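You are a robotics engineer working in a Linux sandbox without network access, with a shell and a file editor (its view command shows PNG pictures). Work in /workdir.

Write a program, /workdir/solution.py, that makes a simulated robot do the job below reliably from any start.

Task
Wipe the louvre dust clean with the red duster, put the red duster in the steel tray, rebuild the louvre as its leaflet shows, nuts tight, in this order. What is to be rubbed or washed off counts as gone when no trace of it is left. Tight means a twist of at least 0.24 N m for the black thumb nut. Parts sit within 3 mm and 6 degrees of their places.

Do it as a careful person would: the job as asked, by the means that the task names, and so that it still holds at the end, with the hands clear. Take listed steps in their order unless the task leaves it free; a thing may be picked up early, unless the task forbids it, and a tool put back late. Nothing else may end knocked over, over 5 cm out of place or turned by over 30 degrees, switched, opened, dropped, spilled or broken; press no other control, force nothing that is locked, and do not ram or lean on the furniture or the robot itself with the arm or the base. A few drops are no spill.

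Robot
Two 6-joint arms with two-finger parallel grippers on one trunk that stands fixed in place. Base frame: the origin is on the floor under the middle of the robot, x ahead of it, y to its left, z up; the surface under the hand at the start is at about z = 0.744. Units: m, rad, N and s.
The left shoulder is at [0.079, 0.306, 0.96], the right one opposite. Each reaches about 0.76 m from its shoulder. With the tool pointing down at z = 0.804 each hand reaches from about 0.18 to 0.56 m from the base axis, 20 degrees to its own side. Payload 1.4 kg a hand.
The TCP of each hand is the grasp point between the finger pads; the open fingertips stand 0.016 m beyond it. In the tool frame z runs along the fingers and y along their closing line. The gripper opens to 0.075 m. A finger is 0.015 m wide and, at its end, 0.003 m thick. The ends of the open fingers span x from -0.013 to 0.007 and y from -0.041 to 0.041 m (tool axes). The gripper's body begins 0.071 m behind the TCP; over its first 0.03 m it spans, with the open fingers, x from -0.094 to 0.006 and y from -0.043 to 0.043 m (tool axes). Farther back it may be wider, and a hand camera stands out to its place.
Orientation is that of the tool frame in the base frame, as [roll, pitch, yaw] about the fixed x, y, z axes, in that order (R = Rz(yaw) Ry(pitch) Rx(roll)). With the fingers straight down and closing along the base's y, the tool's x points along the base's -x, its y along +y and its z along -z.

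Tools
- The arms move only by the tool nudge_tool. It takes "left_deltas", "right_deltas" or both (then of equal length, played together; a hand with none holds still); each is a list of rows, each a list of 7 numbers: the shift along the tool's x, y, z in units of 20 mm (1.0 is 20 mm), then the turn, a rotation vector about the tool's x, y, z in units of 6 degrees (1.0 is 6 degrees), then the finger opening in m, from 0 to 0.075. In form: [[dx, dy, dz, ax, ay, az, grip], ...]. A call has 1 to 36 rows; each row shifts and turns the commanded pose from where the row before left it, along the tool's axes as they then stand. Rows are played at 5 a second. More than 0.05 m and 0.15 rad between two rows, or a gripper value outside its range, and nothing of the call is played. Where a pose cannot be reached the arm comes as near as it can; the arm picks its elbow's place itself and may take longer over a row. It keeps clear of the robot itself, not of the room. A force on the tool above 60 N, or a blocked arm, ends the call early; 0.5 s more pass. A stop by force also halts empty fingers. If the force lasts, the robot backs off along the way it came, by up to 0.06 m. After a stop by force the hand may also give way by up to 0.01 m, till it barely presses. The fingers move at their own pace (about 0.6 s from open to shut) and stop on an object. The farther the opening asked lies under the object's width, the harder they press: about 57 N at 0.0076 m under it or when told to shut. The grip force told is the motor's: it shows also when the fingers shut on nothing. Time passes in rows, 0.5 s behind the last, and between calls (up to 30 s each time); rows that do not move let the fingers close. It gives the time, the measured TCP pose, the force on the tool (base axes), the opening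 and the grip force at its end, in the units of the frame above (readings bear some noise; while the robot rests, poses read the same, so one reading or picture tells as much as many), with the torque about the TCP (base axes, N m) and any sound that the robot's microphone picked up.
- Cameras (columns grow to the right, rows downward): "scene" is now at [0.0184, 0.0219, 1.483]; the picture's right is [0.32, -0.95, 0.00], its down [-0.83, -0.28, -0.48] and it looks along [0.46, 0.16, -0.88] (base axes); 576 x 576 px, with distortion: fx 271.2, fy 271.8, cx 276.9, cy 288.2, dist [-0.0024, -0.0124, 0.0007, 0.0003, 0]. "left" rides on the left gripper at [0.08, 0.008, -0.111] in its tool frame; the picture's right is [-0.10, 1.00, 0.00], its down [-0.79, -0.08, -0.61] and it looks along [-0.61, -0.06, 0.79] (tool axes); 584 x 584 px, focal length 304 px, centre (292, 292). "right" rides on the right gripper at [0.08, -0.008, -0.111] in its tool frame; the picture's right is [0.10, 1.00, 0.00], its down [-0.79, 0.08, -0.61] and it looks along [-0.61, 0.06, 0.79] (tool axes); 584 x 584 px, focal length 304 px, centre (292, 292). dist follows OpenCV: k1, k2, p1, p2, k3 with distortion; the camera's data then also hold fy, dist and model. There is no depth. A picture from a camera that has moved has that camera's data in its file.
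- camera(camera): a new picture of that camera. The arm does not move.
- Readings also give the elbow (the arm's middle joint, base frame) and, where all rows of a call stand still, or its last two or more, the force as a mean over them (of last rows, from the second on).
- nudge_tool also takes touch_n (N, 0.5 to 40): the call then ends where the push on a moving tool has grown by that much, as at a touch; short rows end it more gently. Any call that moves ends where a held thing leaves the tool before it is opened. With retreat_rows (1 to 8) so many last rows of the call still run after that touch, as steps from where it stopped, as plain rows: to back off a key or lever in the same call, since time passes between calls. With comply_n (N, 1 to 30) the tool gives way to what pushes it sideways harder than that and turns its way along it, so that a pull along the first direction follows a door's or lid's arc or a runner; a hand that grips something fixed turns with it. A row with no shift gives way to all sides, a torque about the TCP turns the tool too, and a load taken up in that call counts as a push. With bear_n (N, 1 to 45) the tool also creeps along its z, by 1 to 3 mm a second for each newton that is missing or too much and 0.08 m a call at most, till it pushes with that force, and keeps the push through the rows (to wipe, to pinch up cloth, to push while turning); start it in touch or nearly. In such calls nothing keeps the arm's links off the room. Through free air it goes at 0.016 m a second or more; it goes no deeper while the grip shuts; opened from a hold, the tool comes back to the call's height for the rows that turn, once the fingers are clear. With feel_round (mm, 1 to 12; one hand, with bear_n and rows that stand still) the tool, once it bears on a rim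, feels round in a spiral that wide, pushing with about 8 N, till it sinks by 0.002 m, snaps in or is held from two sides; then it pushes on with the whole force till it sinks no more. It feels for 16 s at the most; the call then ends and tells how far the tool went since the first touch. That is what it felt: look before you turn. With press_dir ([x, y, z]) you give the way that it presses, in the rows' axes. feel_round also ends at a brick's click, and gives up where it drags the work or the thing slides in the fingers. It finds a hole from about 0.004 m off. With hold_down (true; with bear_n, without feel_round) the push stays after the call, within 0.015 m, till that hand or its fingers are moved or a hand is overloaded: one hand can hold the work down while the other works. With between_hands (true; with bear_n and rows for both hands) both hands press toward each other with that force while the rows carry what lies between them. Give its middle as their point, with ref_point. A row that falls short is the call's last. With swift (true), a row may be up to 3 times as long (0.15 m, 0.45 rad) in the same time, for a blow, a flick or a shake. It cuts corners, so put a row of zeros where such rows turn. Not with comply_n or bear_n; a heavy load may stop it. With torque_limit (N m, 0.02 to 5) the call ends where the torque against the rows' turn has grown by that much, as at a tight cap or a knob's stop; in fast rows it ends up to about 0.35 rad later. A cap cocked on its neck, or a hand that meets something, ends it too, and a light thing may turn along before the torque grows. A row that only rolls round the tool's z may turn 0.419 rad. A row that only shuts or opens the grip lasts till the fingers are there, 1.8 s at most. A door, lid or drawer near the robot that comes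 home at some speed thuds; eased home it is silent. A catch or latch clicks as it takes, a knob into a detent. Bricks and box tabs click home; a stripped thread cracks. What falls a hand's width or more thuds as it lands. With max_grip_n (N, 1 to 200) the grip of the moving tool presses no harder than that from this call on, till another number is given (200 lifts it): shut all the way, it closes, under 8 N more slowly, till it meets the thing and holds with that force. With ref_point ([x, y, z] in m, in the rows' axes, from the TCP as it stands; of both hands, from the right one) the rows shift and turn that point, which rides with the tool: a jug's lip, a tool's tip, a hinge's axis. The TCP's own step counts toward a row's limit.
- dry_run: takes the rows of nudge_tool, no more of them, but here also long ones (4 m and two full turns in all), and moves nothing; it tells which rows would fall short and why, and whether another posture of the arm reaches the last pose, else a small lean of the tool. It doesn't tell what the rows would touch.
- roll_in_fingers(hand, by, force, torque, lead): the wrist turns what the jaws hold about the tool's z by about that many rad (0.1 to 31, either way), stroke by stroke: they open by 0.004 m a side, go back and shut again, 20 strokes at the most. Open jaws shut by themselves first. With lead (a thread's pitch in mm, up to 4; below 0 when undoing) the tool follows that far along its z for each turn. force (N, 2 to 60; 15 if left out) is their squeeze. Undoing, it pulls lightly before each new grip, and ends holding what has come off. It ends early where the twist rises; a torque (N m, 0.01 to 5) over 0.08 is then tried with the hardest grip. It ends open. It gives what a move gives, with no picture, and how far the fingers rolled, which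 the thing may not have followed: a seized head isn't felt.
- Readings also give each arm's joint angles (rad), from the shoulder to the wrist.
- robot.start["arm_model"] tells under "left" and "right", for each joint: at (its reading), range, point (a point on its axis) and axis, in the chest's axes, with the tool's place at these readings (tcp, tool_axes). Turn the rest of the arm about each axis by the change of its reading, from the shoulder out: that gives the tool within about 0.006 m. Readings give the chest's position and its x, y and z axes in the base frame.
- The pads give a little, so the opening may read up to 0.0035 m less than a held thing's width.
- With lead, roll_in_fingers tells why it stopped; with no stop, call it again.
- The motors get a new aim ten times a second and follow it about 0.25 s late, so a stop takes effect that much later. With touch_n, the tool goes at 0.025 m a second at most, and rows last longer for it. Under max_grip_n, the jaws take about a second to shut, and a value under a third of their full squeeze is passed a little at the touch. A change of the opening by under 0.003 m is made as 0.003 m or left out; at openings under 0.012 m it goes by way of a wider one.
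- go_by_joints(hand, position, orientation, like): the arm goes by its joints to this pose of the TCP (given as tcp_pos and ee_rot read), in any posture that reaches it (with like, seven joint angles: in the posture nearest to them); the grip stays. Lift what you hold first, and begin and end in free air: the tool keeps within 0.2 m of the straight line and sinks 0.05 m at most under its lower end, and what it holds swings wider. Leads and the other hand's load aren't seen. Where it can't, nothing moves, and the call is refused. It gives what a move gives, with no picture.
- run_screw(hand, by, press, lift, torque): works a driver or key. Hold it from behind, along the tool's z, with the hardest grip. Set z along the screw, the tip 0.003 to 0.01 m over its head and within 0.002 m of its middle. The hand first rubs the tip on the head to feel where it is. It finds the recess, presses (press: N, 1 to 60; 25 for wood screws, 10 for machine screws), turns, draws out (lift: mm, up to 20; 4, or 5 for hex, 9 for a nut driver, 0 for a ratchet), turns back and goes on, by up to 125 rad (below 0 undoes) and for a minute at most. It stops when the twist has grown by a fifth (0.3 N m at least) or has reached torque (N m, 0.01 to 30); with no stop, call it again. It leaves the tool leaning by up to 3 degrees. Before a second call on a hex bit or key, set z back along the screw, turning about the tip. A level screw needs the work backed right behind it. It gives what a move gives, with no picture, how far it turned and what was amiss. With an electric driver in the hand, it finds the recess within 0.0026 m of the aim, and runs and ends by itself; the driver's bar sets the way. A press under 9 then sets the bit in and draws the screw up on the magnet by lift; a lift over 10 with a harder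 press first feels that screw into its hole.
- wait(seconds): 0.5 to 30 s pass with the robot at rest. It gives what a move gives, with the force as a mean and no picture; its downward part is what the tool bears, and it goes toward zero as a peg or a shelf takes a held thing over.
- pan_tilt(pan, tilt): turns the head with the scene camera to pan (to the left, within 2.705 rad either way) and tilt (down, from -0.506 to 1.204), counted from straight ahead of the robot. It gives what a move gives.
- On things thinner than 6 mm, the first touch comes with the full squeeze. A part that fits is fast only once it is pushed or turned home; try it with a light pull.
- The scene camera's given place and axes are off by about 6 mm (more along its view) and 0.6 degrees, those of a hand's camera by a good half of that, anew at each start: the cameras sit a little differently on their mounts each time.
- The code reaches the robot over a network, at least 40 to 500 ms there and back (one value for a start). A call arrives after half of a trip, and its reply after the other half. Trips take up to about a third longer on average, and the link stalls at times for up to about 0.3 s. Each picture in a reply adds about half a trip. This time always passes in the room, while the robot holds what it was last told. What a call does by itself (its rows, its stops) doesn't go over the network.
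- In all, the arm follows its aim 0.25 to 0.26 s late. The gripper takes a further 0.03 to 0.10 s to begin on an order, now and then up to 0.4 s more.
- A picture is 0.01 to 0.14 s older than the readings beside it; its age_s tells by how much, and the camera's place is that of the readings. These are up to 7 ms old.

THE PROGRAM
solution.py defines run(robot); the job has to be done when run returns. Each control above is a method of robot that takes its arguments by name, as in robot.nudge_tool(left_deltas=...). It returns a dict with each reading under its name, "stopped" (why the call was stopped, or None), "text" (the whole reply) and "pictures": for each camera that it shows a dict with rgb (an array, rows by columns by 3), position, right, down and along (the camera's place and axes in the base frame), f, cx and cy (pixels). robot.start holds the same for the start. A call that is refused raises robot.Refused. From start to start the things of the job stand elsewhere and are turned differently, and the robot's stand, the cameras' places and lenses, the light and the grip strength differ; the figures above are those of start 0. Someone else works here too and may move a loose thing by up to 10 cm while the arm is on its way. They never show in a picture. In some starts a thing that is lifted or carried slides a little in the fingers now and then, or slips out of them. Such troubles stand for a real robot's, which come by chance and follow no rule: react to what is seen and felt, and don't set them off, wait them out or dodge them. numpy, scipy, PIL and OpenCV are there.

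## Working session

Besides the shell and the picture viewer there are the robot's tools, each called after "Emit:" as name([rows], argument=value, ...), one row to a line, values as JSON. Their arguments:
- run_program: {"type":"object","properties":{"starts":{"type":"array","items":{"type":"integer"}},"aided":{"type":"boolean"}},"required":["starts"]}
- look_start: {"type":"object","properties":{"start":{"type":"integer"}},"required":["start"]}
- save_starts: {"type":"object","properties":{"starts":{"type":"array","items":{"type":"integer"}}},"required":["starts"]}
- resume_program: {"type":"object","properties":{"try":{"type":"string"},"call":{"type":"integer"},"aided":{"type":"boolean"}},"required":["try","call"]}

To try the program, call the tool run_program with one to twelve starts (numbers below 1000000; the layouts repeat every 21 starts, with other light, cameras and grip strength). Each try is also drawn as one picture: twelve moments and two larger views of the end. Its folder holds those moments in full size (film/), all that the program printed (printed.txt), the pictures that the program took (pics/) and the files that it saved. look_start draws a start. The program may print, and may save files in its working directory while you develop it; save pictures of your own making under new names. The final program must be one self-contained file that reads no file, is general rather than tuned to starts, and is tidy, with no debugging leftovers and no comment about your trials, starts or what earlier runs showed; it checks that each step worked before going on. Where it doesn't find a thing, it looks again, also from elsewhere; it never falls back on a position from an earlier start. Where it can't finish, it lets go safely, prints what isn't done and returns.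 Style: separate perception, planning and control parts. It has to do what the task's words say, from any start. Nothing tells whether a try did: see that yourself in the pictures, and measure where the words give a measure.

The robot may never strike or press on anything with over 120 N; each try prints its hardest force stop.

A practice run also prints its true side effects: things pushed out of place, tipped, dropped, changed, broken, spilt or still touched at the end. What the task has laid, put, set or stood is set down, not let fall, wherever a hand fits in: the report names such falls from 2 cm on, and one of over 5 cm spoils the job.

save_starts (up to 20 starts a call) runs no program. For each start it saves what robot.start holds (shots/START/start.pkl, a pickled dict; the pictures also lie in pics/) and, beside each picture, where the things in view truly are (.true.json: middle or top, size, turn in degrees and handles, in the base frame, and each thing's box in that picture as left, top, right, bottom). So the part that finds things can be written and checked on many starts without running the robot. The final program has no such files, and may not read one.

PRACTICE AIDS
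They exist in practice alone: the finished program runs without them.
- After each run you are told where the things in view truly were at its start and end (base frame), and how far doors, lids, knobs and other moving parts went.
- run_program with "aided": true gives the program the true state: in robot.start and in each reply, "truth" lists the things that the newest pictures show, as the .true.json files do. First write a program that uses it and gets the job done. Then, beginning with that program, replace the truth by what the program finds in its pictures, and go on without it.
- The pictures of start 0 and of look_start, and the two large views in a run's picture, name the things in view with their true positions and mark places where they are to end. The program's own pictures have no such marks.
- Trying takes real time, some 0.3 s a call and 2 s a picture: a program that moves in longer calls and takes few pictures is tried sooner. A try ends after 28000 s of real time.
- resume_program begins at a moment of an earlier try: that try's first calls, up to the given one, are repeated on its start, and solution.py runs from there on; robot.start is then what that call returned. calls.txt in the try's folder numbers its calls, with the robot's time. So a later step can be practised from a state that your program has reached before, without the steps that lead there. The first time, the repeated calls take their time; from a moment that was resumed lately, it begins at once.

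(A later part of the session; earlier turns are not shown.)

View /workdir/v/a.png

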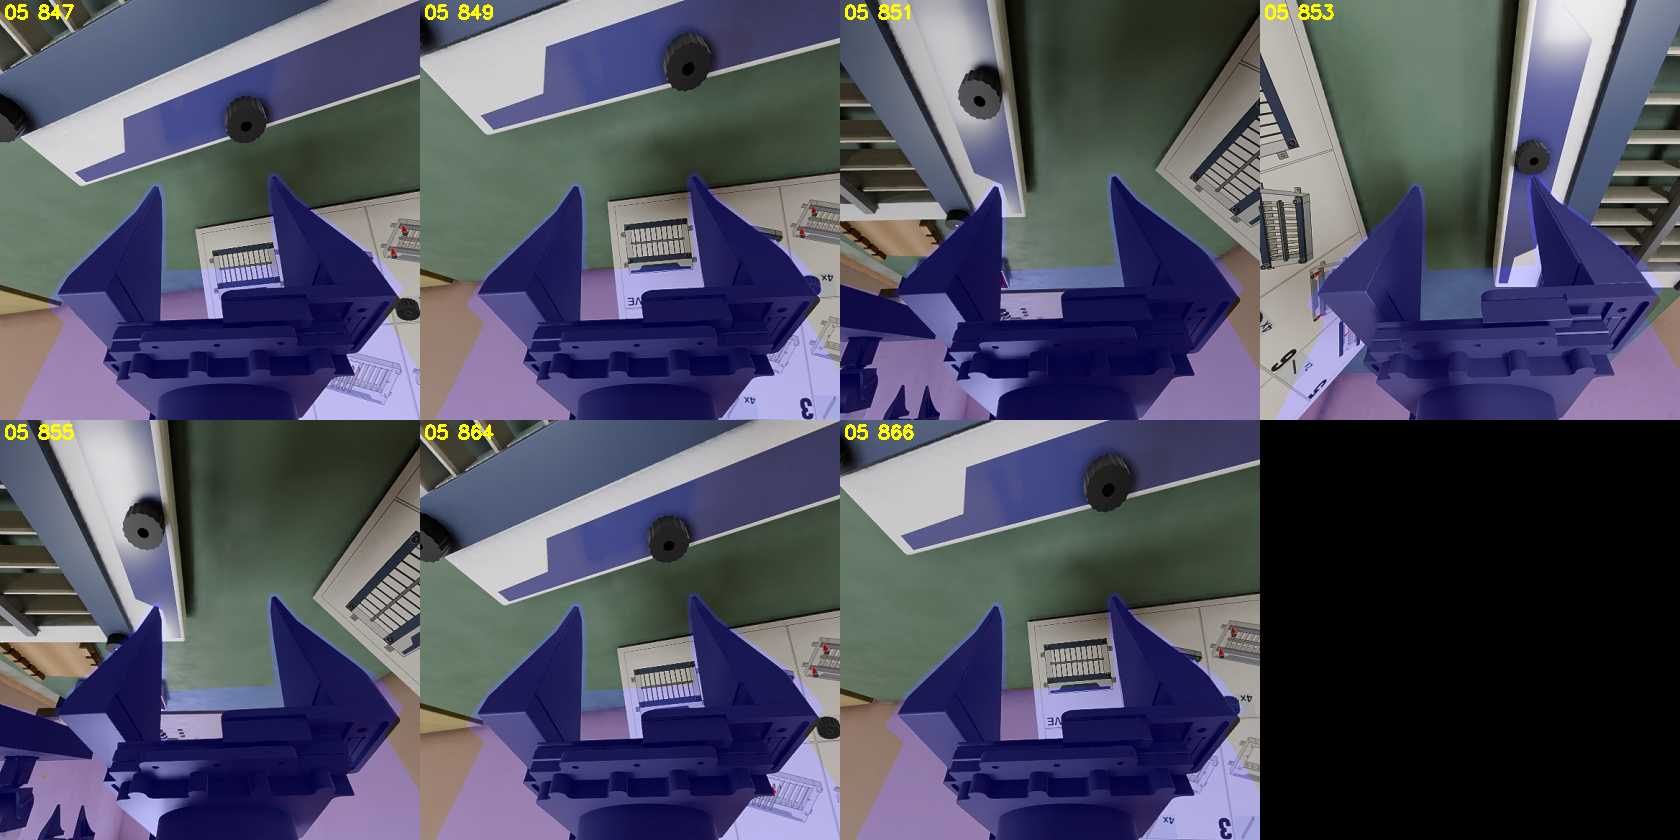

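```bash
cd /workdir && ./lg 032_start112 570 780 2>&1 | cut -c1-190 | grep -v 'seen\|TROUBLE\|fingers\|HUNT' | head -40; cd dev; python t29.py 584 3 032_start112 475,498,500,502,504,506 2>&1 | tail -2; cat ../src/70_arm.py
```

```text
570 sits False ['true' ([2.8 -0.1 4.0] 1)]
573 grasp left 0.2 [1.2 72.1 16.1] yaw -88.8 tilt 11.3 roll 1.3 -> [0 72.4 12.5] yaw -90.0 tilt 10.0 roll 0.0 |[-0.4 0.7 -0] 1.2
582 held True fit 36/48/164 [-0.1 -0.1 0 0.5 -0.1 -0.1] ['true' ([0.4 15.9 17.0] 1)] mine [-1.1 14.4 17.7 -89.9]
586  poise [0 0.2 0.2 -0.2] |[0.7 0.2 10.3] 9.6
587 comb 4.0 |[-0.9 -2.1 5.5] 6.5
590 comb 7.0
593  SLID bar [0 -2 4] tilt 2 h 3 |[-0.9 -0.9 7.1] 4.1
594 in True bar [-0.3 1 4.3] |[0.7 0.2 7.1] 6.6 |[0.7 -0.5 7.3] 5.6
613 sits False ['true' ([3 0.9 4.0] 1)]
625 sits False ['true' ([3 0.9 4.0] 1)]
628 grasp left 0.2 [0.8 72.2 16.1] yaw -89.1 tilt 11.3 roll 1.4 -> [0 72.4 12.5] yaw -90.0 tilt 10.0 roll 0.0 |[-0.3 0 -1.2] 1.2
637 held True fit 32/50/164 [-0.1 -0.2 0 0.2 0 -0.2] ['true' ([-0.6 16.1 18.0] 1)] mine [-2.3 14.9 19.1 -89.8]
643  poise [-0.1 0.4 -0.8 -0.2] |[1.4 -1.6 10.1] 9.5
644 comb 4.0
646  SLID bar [0 1 4] tilt 0 h 7 |[0.3 0.1 10.1] 12.1
647 comb 7.0 |[-1 -1.4 5.7] 5.1
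651 in True bar [0.5 1.1 3] |[0 -1 6.3] 9.7 |[0.4 -1.3 6.2] 6.5
670 sits False ['true' ([2.8 -0.1 4.0] 1)]
682 sits False ['true' ([2.8 -0.1 4.0] 1)]
685 grasp left 0.2 [0.8 72 16] yaw -89.4 tilt 11.4 roll 1.4 -> [0 72.4 12.5] yaw -90.0 tilt 10.0 roll 0.0 |[-0.2 1 -1.2] 0.4
694 held True fit 40/48/164 [-0.1 -0.1 0 0.5 -0.1 -0.1] ['true' ([-0.6 16.1 18.0] 0)] mine [-1.7 14.8 18.6 -89.9]
699  poise [0.2 0.3 -0.1 -0.7] |[1 -1.4 9.6] 8.6
700 comb 4.0 |[-0.7 -2.1 4.7] 4.0
703 comb 7.0
705  SLID bar [0 0 4] tilt 0 h 6 |[-0.6 -0.6 5.8] 5.5
707 in True bar [2.1 1.5 3.2] |[0.8 -2.3 6.1] 7.5
724 sits False ['true' ([2.8 -0.1 4.0] 1)]
736 sits False ['true' ([2.8 -0.1 4.0] 1)]
739 grasp left 0.2 [1.1 72 15.9] yaw -89.0 tilt 11.3 roll 1.3 -> [0 72.4 12.5] yaw -90.0 tilt 10.0 roll 0.0 |[-0.4 0.3 0.1] 0.7
748 held True fit 31/50/164 [-0.1 -0.1 0 0.5 -0.1 0] ['true' ([-0.8 15.1 17.0] 1)] mine [-2 14.4 18.1 -89.9]
752  poise [0.1 0.3 0.2 -1.3] |[0.4 -0.2 10.3] 8.8
753 comb 4.0 |[-1 -3 5.3] 8.4
756 comb 7.0
759  SLID bar [0 0 5] tilt 2 h 2 |[-0.9 -0.4 7] 3.6
760 in True bar [0.6 1.2 4.2] |[0.9 -0.6 7.3] 5.6 |[0.2 -1.1 7.2] 5.0
779 sits False ['true' ([1.1 1.3 4.0] 1)]
779 == finish t 1560.8 real 2169
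780 PRINT Not begun: bringing the nuts within reach fitting trim strip 1 fitting trim strip 2 fit
780 SKIPPED


# ======================================================================================================
# Control: moving one arm
# ======================================================================================================


class Trouble(Exception):
    """A step did not go as it should."""


class Arm:
    """Plays joint paths as rows of nudge_tool and keeps track of the commanded pose.

    The joints stick a few millimetres short of their aim. Rocking them ever less about the aim
    brings them to rest on it.
    """

    ROW_SHIFT, ROW_TURN, ROWS = 0.045, 0.14, 36
    LAG = np.array([5, 13, 8, 7, 8, 8]) * 0.001
    STIFFNESS = np.array([250, 250, 250, 60, 30, 30])
    ROCKING = np.array([0.6, 0, 0, 0, 1, 1])
    SETTLING = np.r_[np.linspace(0.022, 0.004, 8) * (-1) ** np.arange(8), 0]

    def __init__(self, robot, name, side):
        self.robot, self.name, self.kinematics = robot, name, Kinematics(side)
        self.calibration, self.whites, self.parked = None, [], False
        self.lag, self.trim = self.LAG, np.zeros(6)
        self.take(robot.start)
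        self.aim, self.grip = self.reading, Hand.OPEN
        self.told_mount = inv(self.reading) @ Picture(robot.start["pictures"][name]).told

    def take(self, reply):
        def value(key):
            return reply[f"{self.name}_{key}"]

        self.reading = pose(value("tcp_pos"), Rotation.from_euler("xyz", value("ee_rot")).as_matrix())
        self.q = self.kinematics.inverse(self.reading)
        self.opening, self.squeeze = value("gripper_width"), value("gripper_force")
        self.force, self.moment = np.array(value("wrist_force")), np.array(value("moment"))
        self.angles, self.stopped = value("joint angles"), reply["stopped"]

    @property
    def tool(self):
        return self.calibration.tool(self.q)

    @property
    def aimed_joints(self):
        return self.kinematics.inverse(self.aim)

    def links(self):
        joints = apply(self.calibration.base(self.calibration.values), self.kinematics.chain(self.q)[0])
        return [(joints[i], joints[i + 1]) for i in (1, 2, 3)]

    def blocks(self):
        """The links and the hand, with some room round them."""
        hand = Box(self.tool @ pose([0.005, 0, 0.03]), (0.24, 0.15, 0.26))
        return [Box.round_line(a, b, 0.05) for a, b in self.links()] + [hand]

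    def silhouette(self):
        """Convex sets of points that cover the arm in a picture."""
        ball = np.array([way for way in itertools.product((-1, 0, 1), repeat=3) if any(way)])
        ball = 0.058 * ball / norm(ball)[:, None]
        hand = Hand.blocks_in_view(self.opening) + [Hand.MOTOR.corners(), np.vstack([Hand.CAMERA.corners(), Hand.MOTOR.corners()[:4]])]
        return [np.vstack([a + ball, b + ball]) for a, b in self.links()] + [apply(self.tool, points) for points in hand]

    def rows_to(self, joints, grips, longest):
        aims, rows, last = self.kinematics.forward(joints), [], self.aim
        for aim, grip in zip(aims, grips):
            step = untwist(inv(last) @ aim)
            pieces = int(max(norm(step[3:]) / self.ROW_SHIFT, norm(step[:3]) / self.ROW_TURN) / longest) + 1
            for piece in blend(last, aim, np.arange(1, pieces + 1) / pieces):
                step = untwist(inv(last) @ piece)
                rows.append(([*step[3:] / 0.02, *step[:3] / (6 * DEG), grip], piece))
                last = piece
        return rows

    def anchor(self):
        """Rows count from the commanded pose, which no reading tells and which the robot may shift. This sets it anew."""
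        orientation = Rotation.from_matrix(self.aim[:3, :3]).as_euler("xyz")
        try:
            self.take(self.robot.go_by_joints(hand=self.name, position=place_of(self.aim).tolist(),
                                              orientation=orientation.tolist(), like=list(self.angles)))
        except self.robot.Refused:
            if norm(place_of(self.reading) - place_of(self.aim)) > 0.012:
                self.aim = self.reading

    def play(self, joints, grip=None, may_stop=False, **options):
        """Runs through joint angles, one row each. Tells whether all rows ran."""
        grips = np.broadcast_to(self.grip if grip is None else grip, len(joints)).clip(0, Hand.OPEN)
        rows = self.rows_to(np.asarray(joints), grips, 3 if options.get("swift") else 1)
        self.parked = False
        for first in range(0, len(rows), self.ROWS):
            deltas, aims = zip(*rows[first:first + self.ROWS])
            try:
                self.take(self.robot.nudge_tool(**{f"{self.name}_deltas": np.round(deltas, 6).tolist()}, **options))
            except self.robot.Refused as refusal:
                raise Trouble(f"a move was refused: {refusal}") from None
            self.aim, self.grip = self.reading if self.stopped else aims[-1], deltas[-1][6]
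            if self.stopped and may_stop:
                return False
            if self.stopped:
                raise Trouble(f"the {self.name} arm stopped: {self.stopped}")
        return True

    def paced(self, path, speed=1.0):
        """A dense joint path thinned out to rows that start and end gently."""
        steps = untwist(inv(self.kinematics.forward(path[:-1])) @ self.kinematics.forward(path[1:]))
        effort = np.r_[0, np.cumsum(np.maximum(norm(steps[:, 3:]) / self.ROW_SHIFT, norm(steps[:, :3]) / self.ROW_TURN) + 1e-9)]
        count = int(1.25 * effort[-1] / speed) + 2
        shares = 0.6 * np.arange(1, count + 1) / count + 0.4 * eased(count)
        return np.stack([np.interp(shares * effort[-1], effort, column) for column in path.T], 1)

    def led(self, tools):
        """Rows through true poses, each joint's aim leading by as much as that joint lags."""
        joints = self.calibration.joints(tools)
        leads = [np.zeros(6)]
        for step in np.diff(np.vstack([self.q, joints]), axis=0):
            leads.append(np.clip(leads[-1] + step / 0.008, -1, 1))
        return joints + self.trim + self.lag * leads[1:] * np.abs(leads[1:])

    def line(self, tool, step=0.005):
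        way = untwist(inv(self.tool) @ tool)
        count = int(max(norm(way[3:]) / step, norm(way[:3]) / (6 * step))) + 1
        return self.led(blend(self.tool, tool, np.arange(1, count + 1) / count))

    def glide(self, tool, grip=None, step=0.005):
        """Moves straight to a true pose through free air, and learns from where the joints come to rest."""
        way = self.calibration.joints(tool) - self.q
        self.play(self.line(tool, step), grip)
        short = (self.calibration.joints(tool) - self.q) * np.sign(way)
        self.lag = np.clip(self.lag + 0.25 * np.clip(short, -0.006, 0.006) * (np.abs(way) > 0.025), 0.5 * self.LAG, 1.8 * self.LAG)

    def press(self, tool, step=0.005):
        """Moves straight toward a pose that something may keep it from reaching."""
        self.play(self.line(tool, step))

    def miss(self, tool):
        """From a true pose to the tool's own: turn and shift, in the room's axes."""
        return np.r_[rotvec(self.tool[:3, :3] @ tool[:3, :3].T), place_of(self.tool) - place_of(tool)]

    def settle(self, tool, tolerance=0.0007, tries=4):
        """Rocks the joints that move the tool sideways, ever less, until they rest where this pose wants them."""
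        joints = self.calibration.joints(tool)
        for _ in range(tries):
            aside = untwist(inv(tool) @ self.calibration.tool(np.where(self.ROCKING, self.q, joints)))
            if norm(aside[3:]) + 0.06 * norm(aside[:3]) < tolerance:
                break
            middle = np.where(self.ROCKING, joints, self.aimed_joints)
            self.play(middle + np.outer(self.SETTLING, self.ROCKING))

    def poise(self, tool, point, tolerance, tries=4):
        """Comes down to a pose until a point that rides with the tool is plumb above where it should be.

        What the load makes the joints sag is trimmed out of the aims that follow.
        """
        for attempt in range(tries):
            self.glide(raised(tool, 0.018), step=0.008)
            self.settle(raised(tool, 0.018), tolerance, 2)
            self.glide(tool)
            self.trim += 0.7 * np.clip(self.calibration.joints(tool) - self.q, -0.012, 0.012) * (self.ROCKING == 0)
            if norm((apply(self.tool, [point]) - apply(tool, [point]))[0] * [1, 1, 0.2]) < tolerance * (1 + attempt / 4):
                break

    def comb(self, tool, point, reach, force=3.5):
        """Bears down on a point of the tool and rubs it to and fro while creeping outward, so that no hole is missed."""
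        count = 3 * int(2 * reach / 0.00075)
        track = np.c_[np.linspace(-reach, reach, count), (reach + 0.006) * np.cos(np.arange(count) * np.pi / 3)]
        tools = shifted(tool, track @ rot_about(2, heading_to(self.calibration, apply(tool, [point])[0]))[:, :2].T)
        self.play(self.led(raised(np.array([self.tool, tool, tools[0], tools[0]]), [0.005, 0.008, 0.008, 0.002])))
        joints = self.calibration.joints(tools)
        creep = np.sign(joints[-6:].sum(0) - joints[:6].sum(0)) * (self.ROCKING == 0)
        self.play(joints + self.trim + self.lag * creep + force * self.kinematics.bearing_torques(self.q, point) / self.STIFFNESS)

    def drag(self, tool, way):
        """Sets the shut fingertips down, draws them along and lifts them off."""
        self.glide(raised(tool, 0.02), 0.0, step=0.008)
        self.settle(raised(tool, 0.02), 0.002)
        self.press(tool)
        self.press(shifted(tool, way), step=0.008)
        self.glide(within_reach(self.calibration, shifted(tool, 0.9 * way + HOVER * UP)), step=0.008)

    def set_fingers(self, opening, force=200):
        self.play([self.aimed_joints], opening, max_grip_n=force)
```

View /workdir/v/a.png

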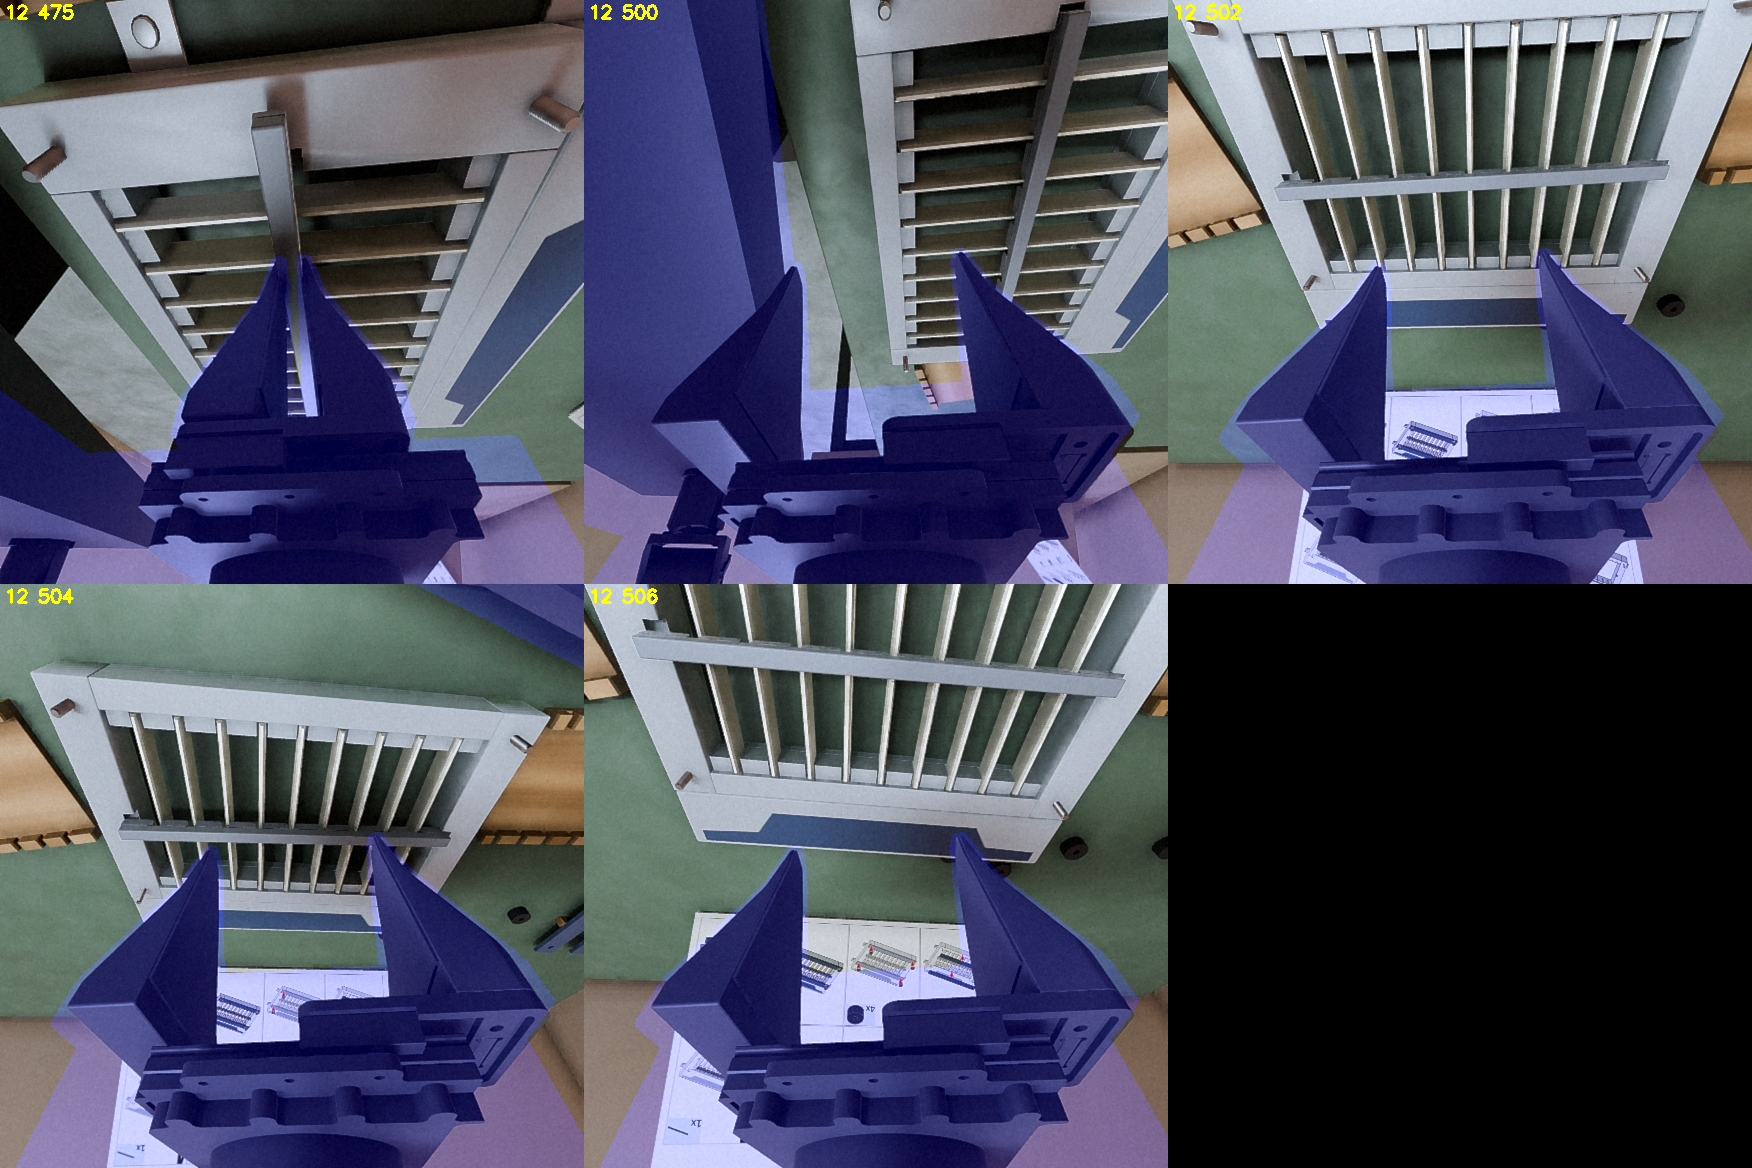

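```bash
cd /workdir/dev && cat > t45.py <<'E'
"""t45 PART: lateral error of held estimate, and of the tool's plane"""
from dv import *
import re
num=lambda s:[float(x) for x in re.findall(r'-?\d+\.?\d*',s)]
P=eval(sys.argv[1]);E=[]
for f in sorted(glob.glob('/workdir/keep/0[2-9]*')):
    run=f.split('/')[-1]
    if '026_' in run: continue
    step='';cases={}
    for l in open(f+'/log.txt'):
        m=re.match(r'\[(\d+)\] +(.*)',l)
        if not m: continue
        t=m[2]
        if 'CHECKPOINT' in t: step=t
        if P.name in step and t.startswith('held True') and "'true'," in t:
            a,b=num(t.split('true')[1]),num(t.split('mine')[1])
            if norm(np.array(a[:3])-b[:3])<12 and a[3]<5: cases[int(m[1])]=a,b
    e=[]
    for r in data(run)['pics']:
        if r['n'] in cases:
            a,b=cases[r['n']];T=r['tool'];y=T[:3,1]
            e.append(((np.array(a[:3])-b[:3])@y,(np.array(a[:3])-T[:3,3]*1e3)@y))
    if e: E.append(np.mean(e,0));print(run[1:3]+'_'+run[9:],np.round(np.mean(e,0),1),end='; ')
print();print(np.mean(E,0),np.std(E,0))
E
python t45.py BAR 2>&1 | tail -3;python t45.py VANE 2>&1 | tail -1; cat ../src/40_calibration.py | sed -n 1,45p
```

```text
31_100 [0.9 0. ]; 31_101 [ 0.1 -0.3]; 31_34 [-0.6 -0.3]; 31_46 [-0.3 -0.3]; 31_47 [ 0.1 -0.6]; 31_49 [1.1 0.7]; 31_54 [-0.4 -0.7]; 31_55 [-0.6 -0.8]; 31_58 [0.7 0.1]; 31_59 [-0.1 -0.1]; 31_76 [-0.8 -0.8]; 31_97 [-0.1  0.1]; 32_105 [-1.1 -0.8]; 32_106 [1.3 1.5]; 32_108 [-0.6 -1. ]; 32_109 [-1.1 -1.1]; 32_112 [1.4 0.9]; 32_113 [-0.  -0.6]; 32_114 [ 0.5 -0.2]; 
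[ 0.02 -0.23] [0.76 0.66]
[1.1  0.94] [0.61 0.56]


# ======================================================================================================
# Perception: where the hands truly are
# ======================================================================================================


class Calibration:
    """Turns one arm's readings into true poses, as learnt from its camera's views of the frame.

    The unknowns are the pose of the arm's root, the joints' offsets, their sag under the arm's weight
    and the camera's seat. What they leave unexplained in the latest view is applied near that view.
    """

    USUAL = np.r_[np.zeros(12), np.array([0, 0.04, 0.03, 0.5, 1.4, 0]) * DEG, np.zeros(6)]
    DOUBT = np.r_[np.array([1.2, 1.2, 1.8]) * DEG, np.array([15, 15, 12]) * MM, np.array([0.01, 1, 1, 3, 3, 3]) * DEG,
                  np.array([0.01, 0.06, 0.08, 0.5, 0.8, 0.01]) * DEG, np.full(3, 0.1 * DEG), np.full(3, 0.3 * MM)]
    PLAY = spread(0.13, 0.5)
    NEARBY = 0.6

    def __init__(self, kinematics, base, mount):
        self.kinematics, self.mount = kinematics, mount
        self.root, self.from_root = base @ pose(kinematics.root), pose(-kinematics.root)
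        self.values, self.covariance = self.USUAL.copy(), np.diag(self.DOUBT ** 2)
        self.views = []
        self.latest, self.rest = np.zeros(6), np.zeros(6)

    def bend(self, q, values):
        return values[..., 6:12] + values[..., 12:18] * self.kinematics.weight_torques(q)

    def base(self, values):
        return self.root @ twist(values[..., :6]) @ self.from_root

    def modelled(self, q, values):
        return self.base(values) @ self.kinematics.forward(q + self.bend(q, values)) @ self.seat(values)

    def seat(self, values):
        return self.mount @ twist(values[..., 18:])

    def leftover(self, q):
        """The unexplained part of the latest view as a motion in tool axes, fading with distance from it."""
        seat = self.seat(self.values)
        share = np.exp(-(norm(q - self.latest) / self.NEARBY) ** 2)
        return seat @ twist(np.multiply.outer(share, self.rest)) @ inv(seat)
```

```bash
cd /workdir/dev && cat t39.py; head -3 t40.py; cat ed.py; sed -n '/def tone/,/def shows/p' ../src/30_pictures.py | head -70; grep -n "^TONES" -A28 ../src/30_pictures.py | head -50
```

```text
"""t39 part: hunt on the drop data"""
from dv import *
import multiprocessing as mp
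def cases(part):
    for f in sorted(glob.glob('/workdir/keep/026_*/drops.pkl')):
        for i,r in enumerate(pickle.load(open(f,'rb'))):
            if part in r['part']: yield f.split('/')[-2],i,r
def show(P,T):
    c=apply(T,[[0,0,-P.size[2]/2]])[0]*1000
    return '(%.0f,%.0f,%.0f y%.0f p%.0f r%.0f)'%(*c,wrap(yaw_of(T)/DEG,180),np.arcsin(T[2,0])/DEG,np.arctan2(T[2,1],T[2,2])/DEG)
def stands(run,n):
    return state(run,min(m for m in (int(s.split('state')[1][:-4]) for s in glob.glob(f'/workdir/runs/{run}/state*')) if m>=n)).room.bare_stands
def one(a):
    run,i,r=a;d=data(run);recs=[p for p in d['pics'] if r['n0']<p['n']<=r['n1'] and p['cam']!='scene'];P=PARTS[r['part']]
    pics=[getpic(run,x) for x in recs];t=time.time();room=room_at(d,recs[0])
    room.bare_stands=stands(run,r['n1']);h=Hunt(pics,P,place_of(r['lost']),room.low_blocks());o=h.long_parts();out=sorted(o,key=lambda x:-np.dot(x[0],[1,1,.3,1]));out=out[:1]+[x for x in out if norm(place_of(P.box(x[1]).middle)-place_of(P.box(out[0][1]).middle))>.012]
    du=[x for x in d['truth'] if x['name']=='louvre dust'][0];Fi=pose([-0.0015,0.001,0])@inv(flat_pose(*du['centre'],-yaw_of(d['base']))@pose([-0.135,0,0]))
    ts=sorted([(apply(Fi,[x['centre']])[0],x) for x in r['truth'] if r['part'] in x['name'] and 'centre' in x],key=lambda x:norm((x[0]-place_of(r['lost']))[:2]))[:1]
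    tr=''.join('T(%.0f,%.0f,%.0f y%.0f t%s) '%(*p*1000,wrap(x['yaw']+yaw_of(d['base'])/DEG,180),x['tilt']) for p,x in ts)
    ims=[canvas(p) for p in pics]
    for o,p in zip(ims,pics):
        for x,c in zip(out[:2],((255,0,0),(0,0,255))): dots(o,p,apply(x[1],P.outline(apply(inv(x[1]),[p.eye])[0])[0])[::2],c,1,10)
    Image.fromarray(np.hstack([o[:300] for o in ims])).save(f'/workdir/v/h{run[-2:]}.{i}.png')
    return f'{run[-2:]}.{i} {time.time()-t:.0f}s '+tr+' '.join(show(P,W)+','.join('%.0f'%(100*x) for x in s) for s,W in out[:int(sys.argv[2])])
if __name__=='__main__':
    with mp.Pool(2) as pool:
        for l in pool.imap(one,list(cases(sys.argv[1]))): print(l,flush=True)
"""t40 part: merits of true and false hunts on all drop pictures"""
from t39 import *
def two(a):
def sub(f,*pairs):
    import glob
    f=glob.glob('/workdir/src/%s*'%f)[0] if f[0].isdigit() else '/workdir/'+f
    s=open(f).read()
    for a,b in pairs:
        assert a in s,(f,a);s=s.replace(a,b)
    open(f,'w').write(s)
def cut(f,a,b,new):
    import glob
    f=glob.glob('/workdir/src/%s*'%f)[0] if f[0].isdigit() else '/workdir/'+f
    s=open(f).read();i=s.index(a);j=s.index(b,i+1) if b else len(s);open(f,'w').write(s[:i]+new+s[j:])
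    def tone(self, name):
        if name not in self.tones:
            self.tones.update({name: TONES[name](*cv2.split(self.rgb))} if name in TONES else colours_of(self))
        return self.tones[name]

    def agreement(self, pixels, normals, tones, blur):
        """From 0 to 1, how well one of the blurred tones rises along the normals at these pixels."""
        blur, agreement = round(float(np.clip(blur, 1.2, 2.5)), 1), 0
        for tone in tones:
            if (tone, blur) not in self.tones:
                slope = np.dstack(np.gradient(cv2.GaussianBlur(self.tone(tone), (0, 0), blur))[::-1])
                self.tones[tone, blur] = slope / np.sqrt((slope ** 2).sum(2, keepdims=True) + 9)
            agreement = np.maximum(agreement, (self.read(self.tones[tone, blur] * (self.blind == 0)[..., None], pixels) * normals).sum(-1))
        return agreement

    def share_of(self, colour, points):
        """How much of a colour there is at those of the points that show; None if few of them do."""
        seen = self.shows(points)
        return self.read(self.tone(colour), self.project(points[seen])).mean() if seen.mean() > 0.3 else None

    @property
    def eye(self):
        return place_of(self.camera)

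    def in_camera(self, points):
        return (points - self.eye) @ self.camera[:3, :3]

    def project(self, points):
        local = self.in_camera(points)
        return local[..., :2] / np.maximum(local[..., 2:], 1e-3) * self.focal + self.centre

    def on_levels(self, pixel, heights):
        ray = self.camera[:3, :3] @ np.r_[(pixel - self.centre) / self.focal, 1]
        return self.eye + np.outer((heights - self.eye[2]) / min(ray[2], -1e-3), ray)

    def normals(self, points, tangents):
        way = self.project(points + tangents * 1e-4) - self.project(points)
        return way[..., ::-1] * [1, -1] / (norm(way)[..., None] + 1e-12)

    @staticmethod
    def read(image, pixels, outside=0):
        flat = np.clip(pixels, -9, 9999).astype(np.float32).reshape(len(pixels), -1, 2)
        values = [cv2.remap(image, rows, None, cv2.INTER_LINEAR, borderValue=outside) for rows in np.array_split(flat, len(flat) // 30000 + 1)]
        return np.concatenate(values).reshape(pixels.shape[:-1] + image.shape[2:])

    def cover(self, blocks, margin):
        """Marks the pixels behind convex blocks, each given by its corners."""
        for corners in blocks:
            depths = self.in_camera(corners)[:, 2] - 0.015
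            ahead, behind = grid(np.flatnonzero(depths > 0), np.flatnonzero(depths <= 0))
            cuts = corners[ahead] + (corners[behind] - corners[ahead]) * (depths[ahead] / (depths[ahead] - depths[behind]))[:, None]
            corners = np.vstack([corners[depths > 0], cuts])
            if len(corners) > 2:
                hull = cv2.convexHull(np.clip(self.project(corners), -30000, 30000).astype(np.int32))
                cv2.fillConvexPoly(self.blind, hull, 1)
                cv2.polylines(self.blind, [hull], True, 1, 2 * margin + 1)

    def without(self, boxes, margin=1):
        """The same picture with these blocks blanked out."""
        other = copy.copy(self)
        other.blind = self.blind.copy()
        other.cover([np.maximum(box.corners(), (-9, -9, TABLE)) for box in boxes], margin)
        return other

    def shows(self, points, screens=()):
107:TONES = {
108-    "light": lightness,
109-    "dark": lambda r, g, b: -16 * np.sqrt(g + 1),
110-    "bluish": lambda r, g, b: 32 * (np.sqrt(b + 1) - np.sqrt((r + g) / 2 + 1)),
111-    "yellow": lambda r, g, b: 1.5 * ((r + g) / 2 - b),
112-    "not green": lambda r, g, b: 40 * (np.sqrt((r + b) / 2 + 1) - np.sqrt(g + 1)),
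113-    "green over red": lambda r, g, b: np.log((g + 6) / (r + 6)),
114-    "blue over green": lambda r, g, b: np.log((b + 6) / (g + 6)),
115-}
116-
117-
118-def soft(value, low, high):
119-    return np.clip((value - low) / (high - low), 0, 1)
120-
121-
122-def hue_of(picture):
123-    return np.dstack([picture.tone("green over red"), picture.tone("blue over green")])
124-
125-
126-def greenness(picture):
127-    """How much each pixel has of the hue that the table shows in this picture; grey and other hues have none."""
128-    hue, points = hue_of(picture), np.stack(grid(np.arange(-0.15, 0.28, 0.01), span(0.6, 0.01), [TABLE]), -1)
129-    samples = picture.read(hue, picture.project(points))[picture.shows(points, FRAME_BLOCKS)]
130-    samples = np.vstack([samples[(samples[:, 0] > 0.02) & (samples[:, 1] < 0.02)], np.tile((0.17, -0.17), (10, 1))])
131-    own = np.median(samples, 0).astype(np.float32)
132-    return (hue @ own - np.abs(hue[..., 0] * own[1] - hue[..., 1] * own[0])) / (own @ own)
133-
134-
135-def colours_of(picture):
```

```bash
cd /workdir/dev && sed -n 135,156p ../src/30_pictures.py; cat > t46.py <<'E'
"""t46: nut hunts of run 032, with merits"""
from dv import *
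import re,multiprocessing as mp
cv2.setNumThreads(1)
num=lambda s:[float(x) for x in re.findall(r'-?\d+\.?\d*',s)]
def one(run):
    d=data(run);out=[];seen=[]
    for l in open(f'/workdir/keep/{run}/log.txt'):
        m=re.match(r'\[(\d+)\] +HUNT thumb nut \[([^]]*)\] (\S+)',l)
        if not m: continue
        n=int(m[1]);near=np.array(num(m[2])[:3])
        if sum(norm(near-s)<3 for s in seen)>=1+('105' in run): continue
        seen.append(near)
        recs=[r for r in d['pics'] if r['n']<=n][-3:];room=room_at(d,recs[0])
        known=[t.place for t in room.things if t.part is NUT]
        o=sorted(Hunt([getpic(run,r) for r in recs],NUT,near/1e3,room.low_blocks()).nuts(),key=lambda x:-x[0]);k=[]
        for s,T in o:
            if not any(coincide(NUT,T,K) for K in known) and s>-.25 and len(k)<2: known.append(T);k.append('%.0f@%d,%d,%d'%(100*s,*place_of(T)*1e3))
        out.append('(%d,%d)'%tuple(near[:2])+' '.join(k))
    return run[-3:]+' '+'; '.join(out)
with mp.Pool(2) as p: print(*p.map(one,[f.split('/')[-1] for f in sorted(glob.glob('/workdir/keep/032*'))],1),sep='\n')
E
python t46.py 2>&1 | tail -12; python t29.py 420 4 032_start106 845,847,849,851,853,855,995,997 2>&1 | tail -2
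```

```text
def colours_of(picture):
    """How much each pixel looks like the table, or like one of the things on it."""
    green_red, blue_green, light = (picture.tone(name) for name in ("green over red", "blue over green", "light"))
    green = greenness(picture)
    table = soft(green, 0.22, 0.55)
    bare = (table > 0.9) & (picture.blind == 0)
    usual = np.percentile(light[bare], 60) if bare.sum() > 500 else 100
    weights = (bare & (light > 0.5 * usual))[::4, ::4]
    total, count = (ndimage.gaussian_filter(image * weights, 10) for image in (light[::4, ::4], np.float32(1)))
    light = light / cv2.resize(((total + 0.02 * usual) / (count + 0.02)).astype(np.float32), light.shape[::-1])
    red = soft(-green_red, 0.45, 0.7) * soft(blue_green, -0.42, -0.3)
    blue = soft(blue_green, 0.07, 0.17) * soft(green_red, -0.15, -0.05)
    wood = soft(-blue_green, 0.22, 0.32) * soft(-green_red, 0.08, 0.18)
    plain = (1 - table) * soft(-np.hypot(green_red, blue_green), -0.3, -0.2)
    steel = (1 - table) * (1 - red) * (1 - blue)
    black = soft(-light - 0.25 * table, -0.85, -0.55) * (1 - red) * (1 - 0.6 * blue) * (1 - 0.6 * wood)
    gleaming = 0.7 * (1 - table) * soft(-np.hypot(green_red, blue_green), -0.14, -0.09) * soft(-light, -1.25, -1.0)
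    return {"table": table, "off table": -60 * soft(green, 0, 0.55), "red": red, "blue": blue, "steel": steel,
            "beige": steel * (1 - wood) * soft(light, 0.7, 2.0), "black": np.maximum(black, gleaming),
            "grey": plain * soft(light, 0.35, 0.6) * soft(green_red, -0.12, -0.05)}


105 (129,-55)-10@143,-17,12; (191,-56)-16@143,-17,13; (191,-56)-2@143,-17,13 -25@97,-123,21
106 (137,-11)-6@60,-13,12 -14@138,15,14; (0,0)-23@129,16,12 -24@60,-115,8; (130,0)-15@62,-103,19 -15@61,40,15; (0,470); (0,300)-15@104,178,-14; (240,470); (260,220); (260,0); (260,-250); (0,-300); (30,-470)-19@-19,-525,0; (66,168)
107 (200,150)34@217,242,-23
108 (131,-206)35@122,-230,-23
109 (87,148)-8@55,240,-20 -17@-17,72,13; (87,148)-10@131,173,-16 -24@56,77,12; (165,183)-18@58,120,13
110 (104,60)-22@63,115,12 -22@62,68,11
111 (120,-191)6@131,-224,-23; (131,-224)-2@130,-226,-22; (-87,-148)-21@-60,-122,11; (-127,54)4@-126,55,-23 -20@-28,69,-21
112 (-153,-521); (124,190)-15@172,166,-23 -19@169,104,11
113 (8,405)8@152,448,-21 -18@120,302,-10; (147,440)9@153,449,-23; (0,0)-14@16,-104,22; (130,0)-20@67,-100,19 -22@51,41,-21; (0,470)5@153,450,-21; (0,300); (240,470)-17@151,450,-23; (260,220); (260,0); (260,-250); (0,-300); (30,-470)-22@42,-488,11; (-87,170)-22@-16,77,12 -24@-16,102,11
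114 (106,-118)2@113,-97,13
```

View /workdir/v/a.png

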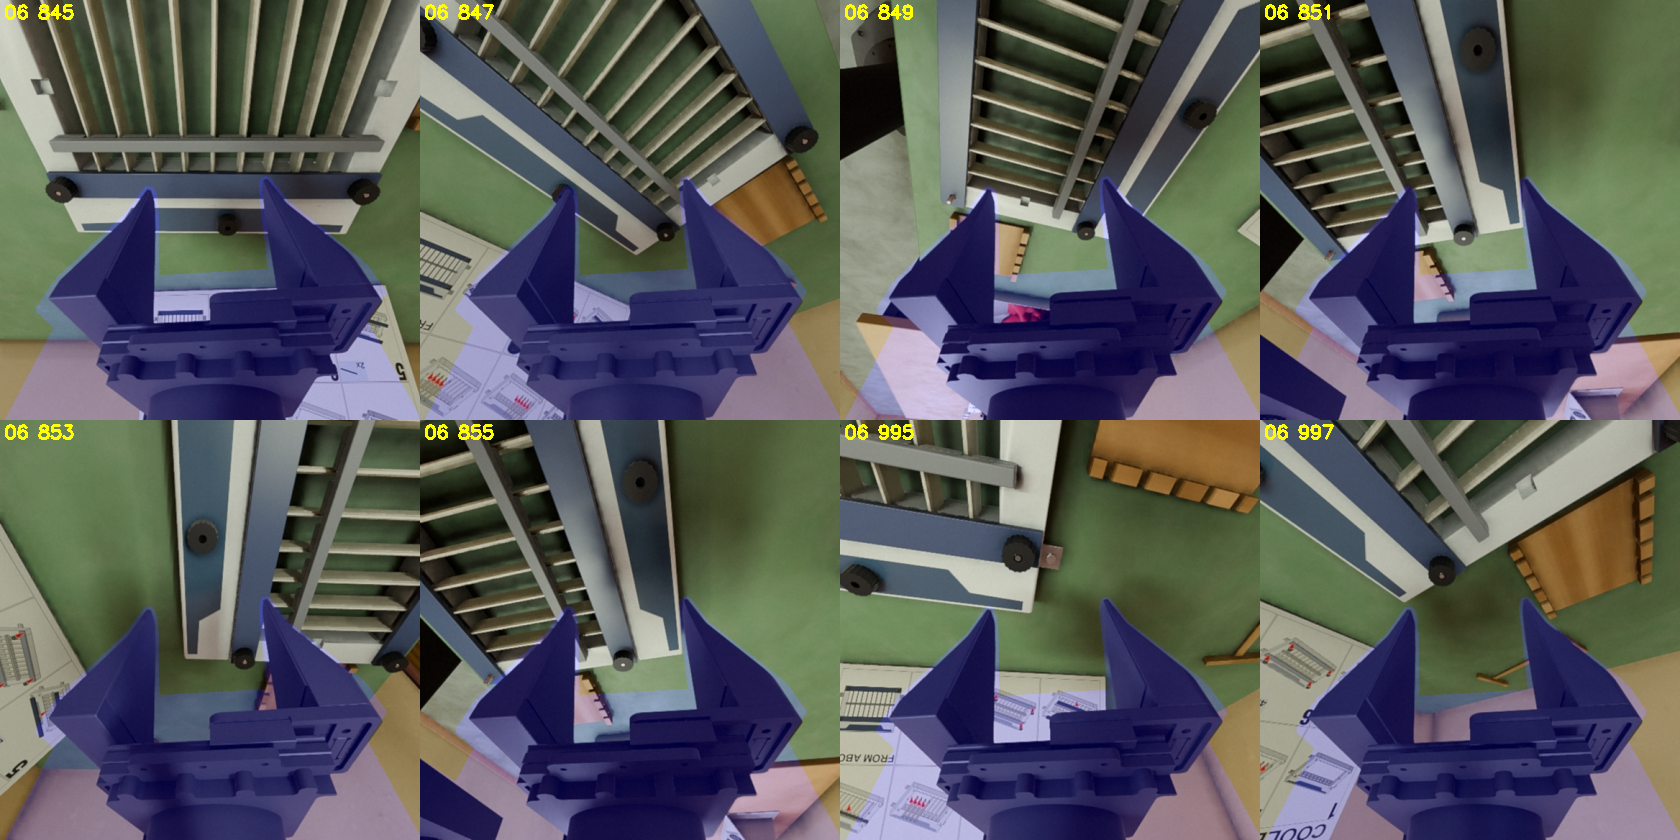

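```bash
cd /workdir/dev && python - <<'E'
from ed import *
sub('50',("def rough_places(self, picture, area, most):","def rough_places(self, picture, area, most, screens=FRAME_BLOCKS):"),("np.c_[low, high].ravel(), self.step, FRAME_BLOCKS)","np.c_[low, high].ravel(), self.step, screens)"))
sub('55',('NUT: ["dark", "off table"]}','NUT: ["dark", "off table", "yellow"]}'),(".ravel(), 14):",".ravel(), 20, ()):"))
E
python t46.py 2>&1 | tail -12; sed -n 3,40p t40.py
```

```text
105 (129,-55)27@143,-18,13; (191,-56)1@143,-17,13; (191,-56)19@143,-17,13 -25@97,-123,21
106 (137,-11)10@137,17,14 -6@60,-13,12; (0,0)-20@50,-101,28 -22@59,-125,12; (130,0)-3@137,17,15 -11@62,-103,19; (0,470); (0,300)-15@104,178,-14; (240,470); (260,220); (260,0); (260,-250); (0,-300); (30,-470)-19@-19,-525,0; (66,168)
107 (200,150)34@217,242,-23
108 (131,-206)35@122,-230,-23
109 (87,148)-8@55,240,-20 -17@-17,72,13; (87,148)-10@132,173,-17 -23@60,91,-9; (165,183)-23@55,120,13
110 (104,60)-22@62,68,11 -22@63,115,12
111 (120,-191)6@131,-224,-23; (131,-224)-2@130,-226,-22; (-87,-148)-21@-60,-122,11; (-127,54)4@-126,55,-23 -16@-63,107,19
112 (-153,-521); (124,190)-15@172,166,-23 -19@161,107,11
113 (8,405)8@152,448,-21 -18@120,302,-10; (147,440)9@153,449,-23; (0,0)-14@16,-104,22 -23@-59,6,12; (130,0)-20@67,-100,19 -22@51,41,-22; (0,470)5@153,450,-21; (0,300); (240,470)-17@151,450,-23; (260,220); (260,0); (260,-250); (0,-300); (30,-470)-21@42,-488,11; (-87,170)-22@-16,77,12 -24@-13,100,6
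114 (106,-118)16@113,-97,13
def two(a):
    run,i,r=a;d=data(run);recs=[p for p in d['pics'] if r['n0']<p['n']<=r['n1'] and p['cam']!='scene'];P=eval(sys.argv[1])
    pics=[getpic(run,x) for x in recs];room=room_at(d,recs[0]);room.bare_stands=stands(run,r['n1'])+[(P,b) for t in room.things if t.part is P for b in t.stand];room.things=[t for t in room.things if t.part is not P]
    du=[x for x in d['truth'] if x['name']=='louvre dust'][0];Fi=pose([-0.0015,0.001,0])@inv(flat_pose(*du['centre'],-yaw_of(d['base']))@pose([-0.135,0,0]))
    ts=np.array([apply(Fi,[x['centre']])[0] for x in d['truth']+r['truth'] if P.name in x['name'] and 'centre' in x])
    h=Hunt(pics,P,place_of(r['lost']),room.low_blocks());o=sorted(h.nuts() if P is NUT else h.long_parts(),key=lambda x:-x[0]);out=[];done=[]
    for m,T in o:
        if m<-.15 or any(coincide(P,T,x) for x in done): continue
        done.append(T);ok=norm(ts-place_of(P.box(T).middle)).min()<.022
        out.append('%.0f'%(m*100)+('' if ok else show(P,T).replace(' y0 p0 r0','')))
    return f'{run[-2:]}.{i} '+' '.join(out) if out else ''
if __name__=='__main__':
    with mp.Pool(2) as pool: print('; '.join(filter(None,pool.map(two,list(cases(''))))).replace('-0 ','0 ').replace(' y0 p0 r0','').replace(' y0 p0 r-0',''))
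```

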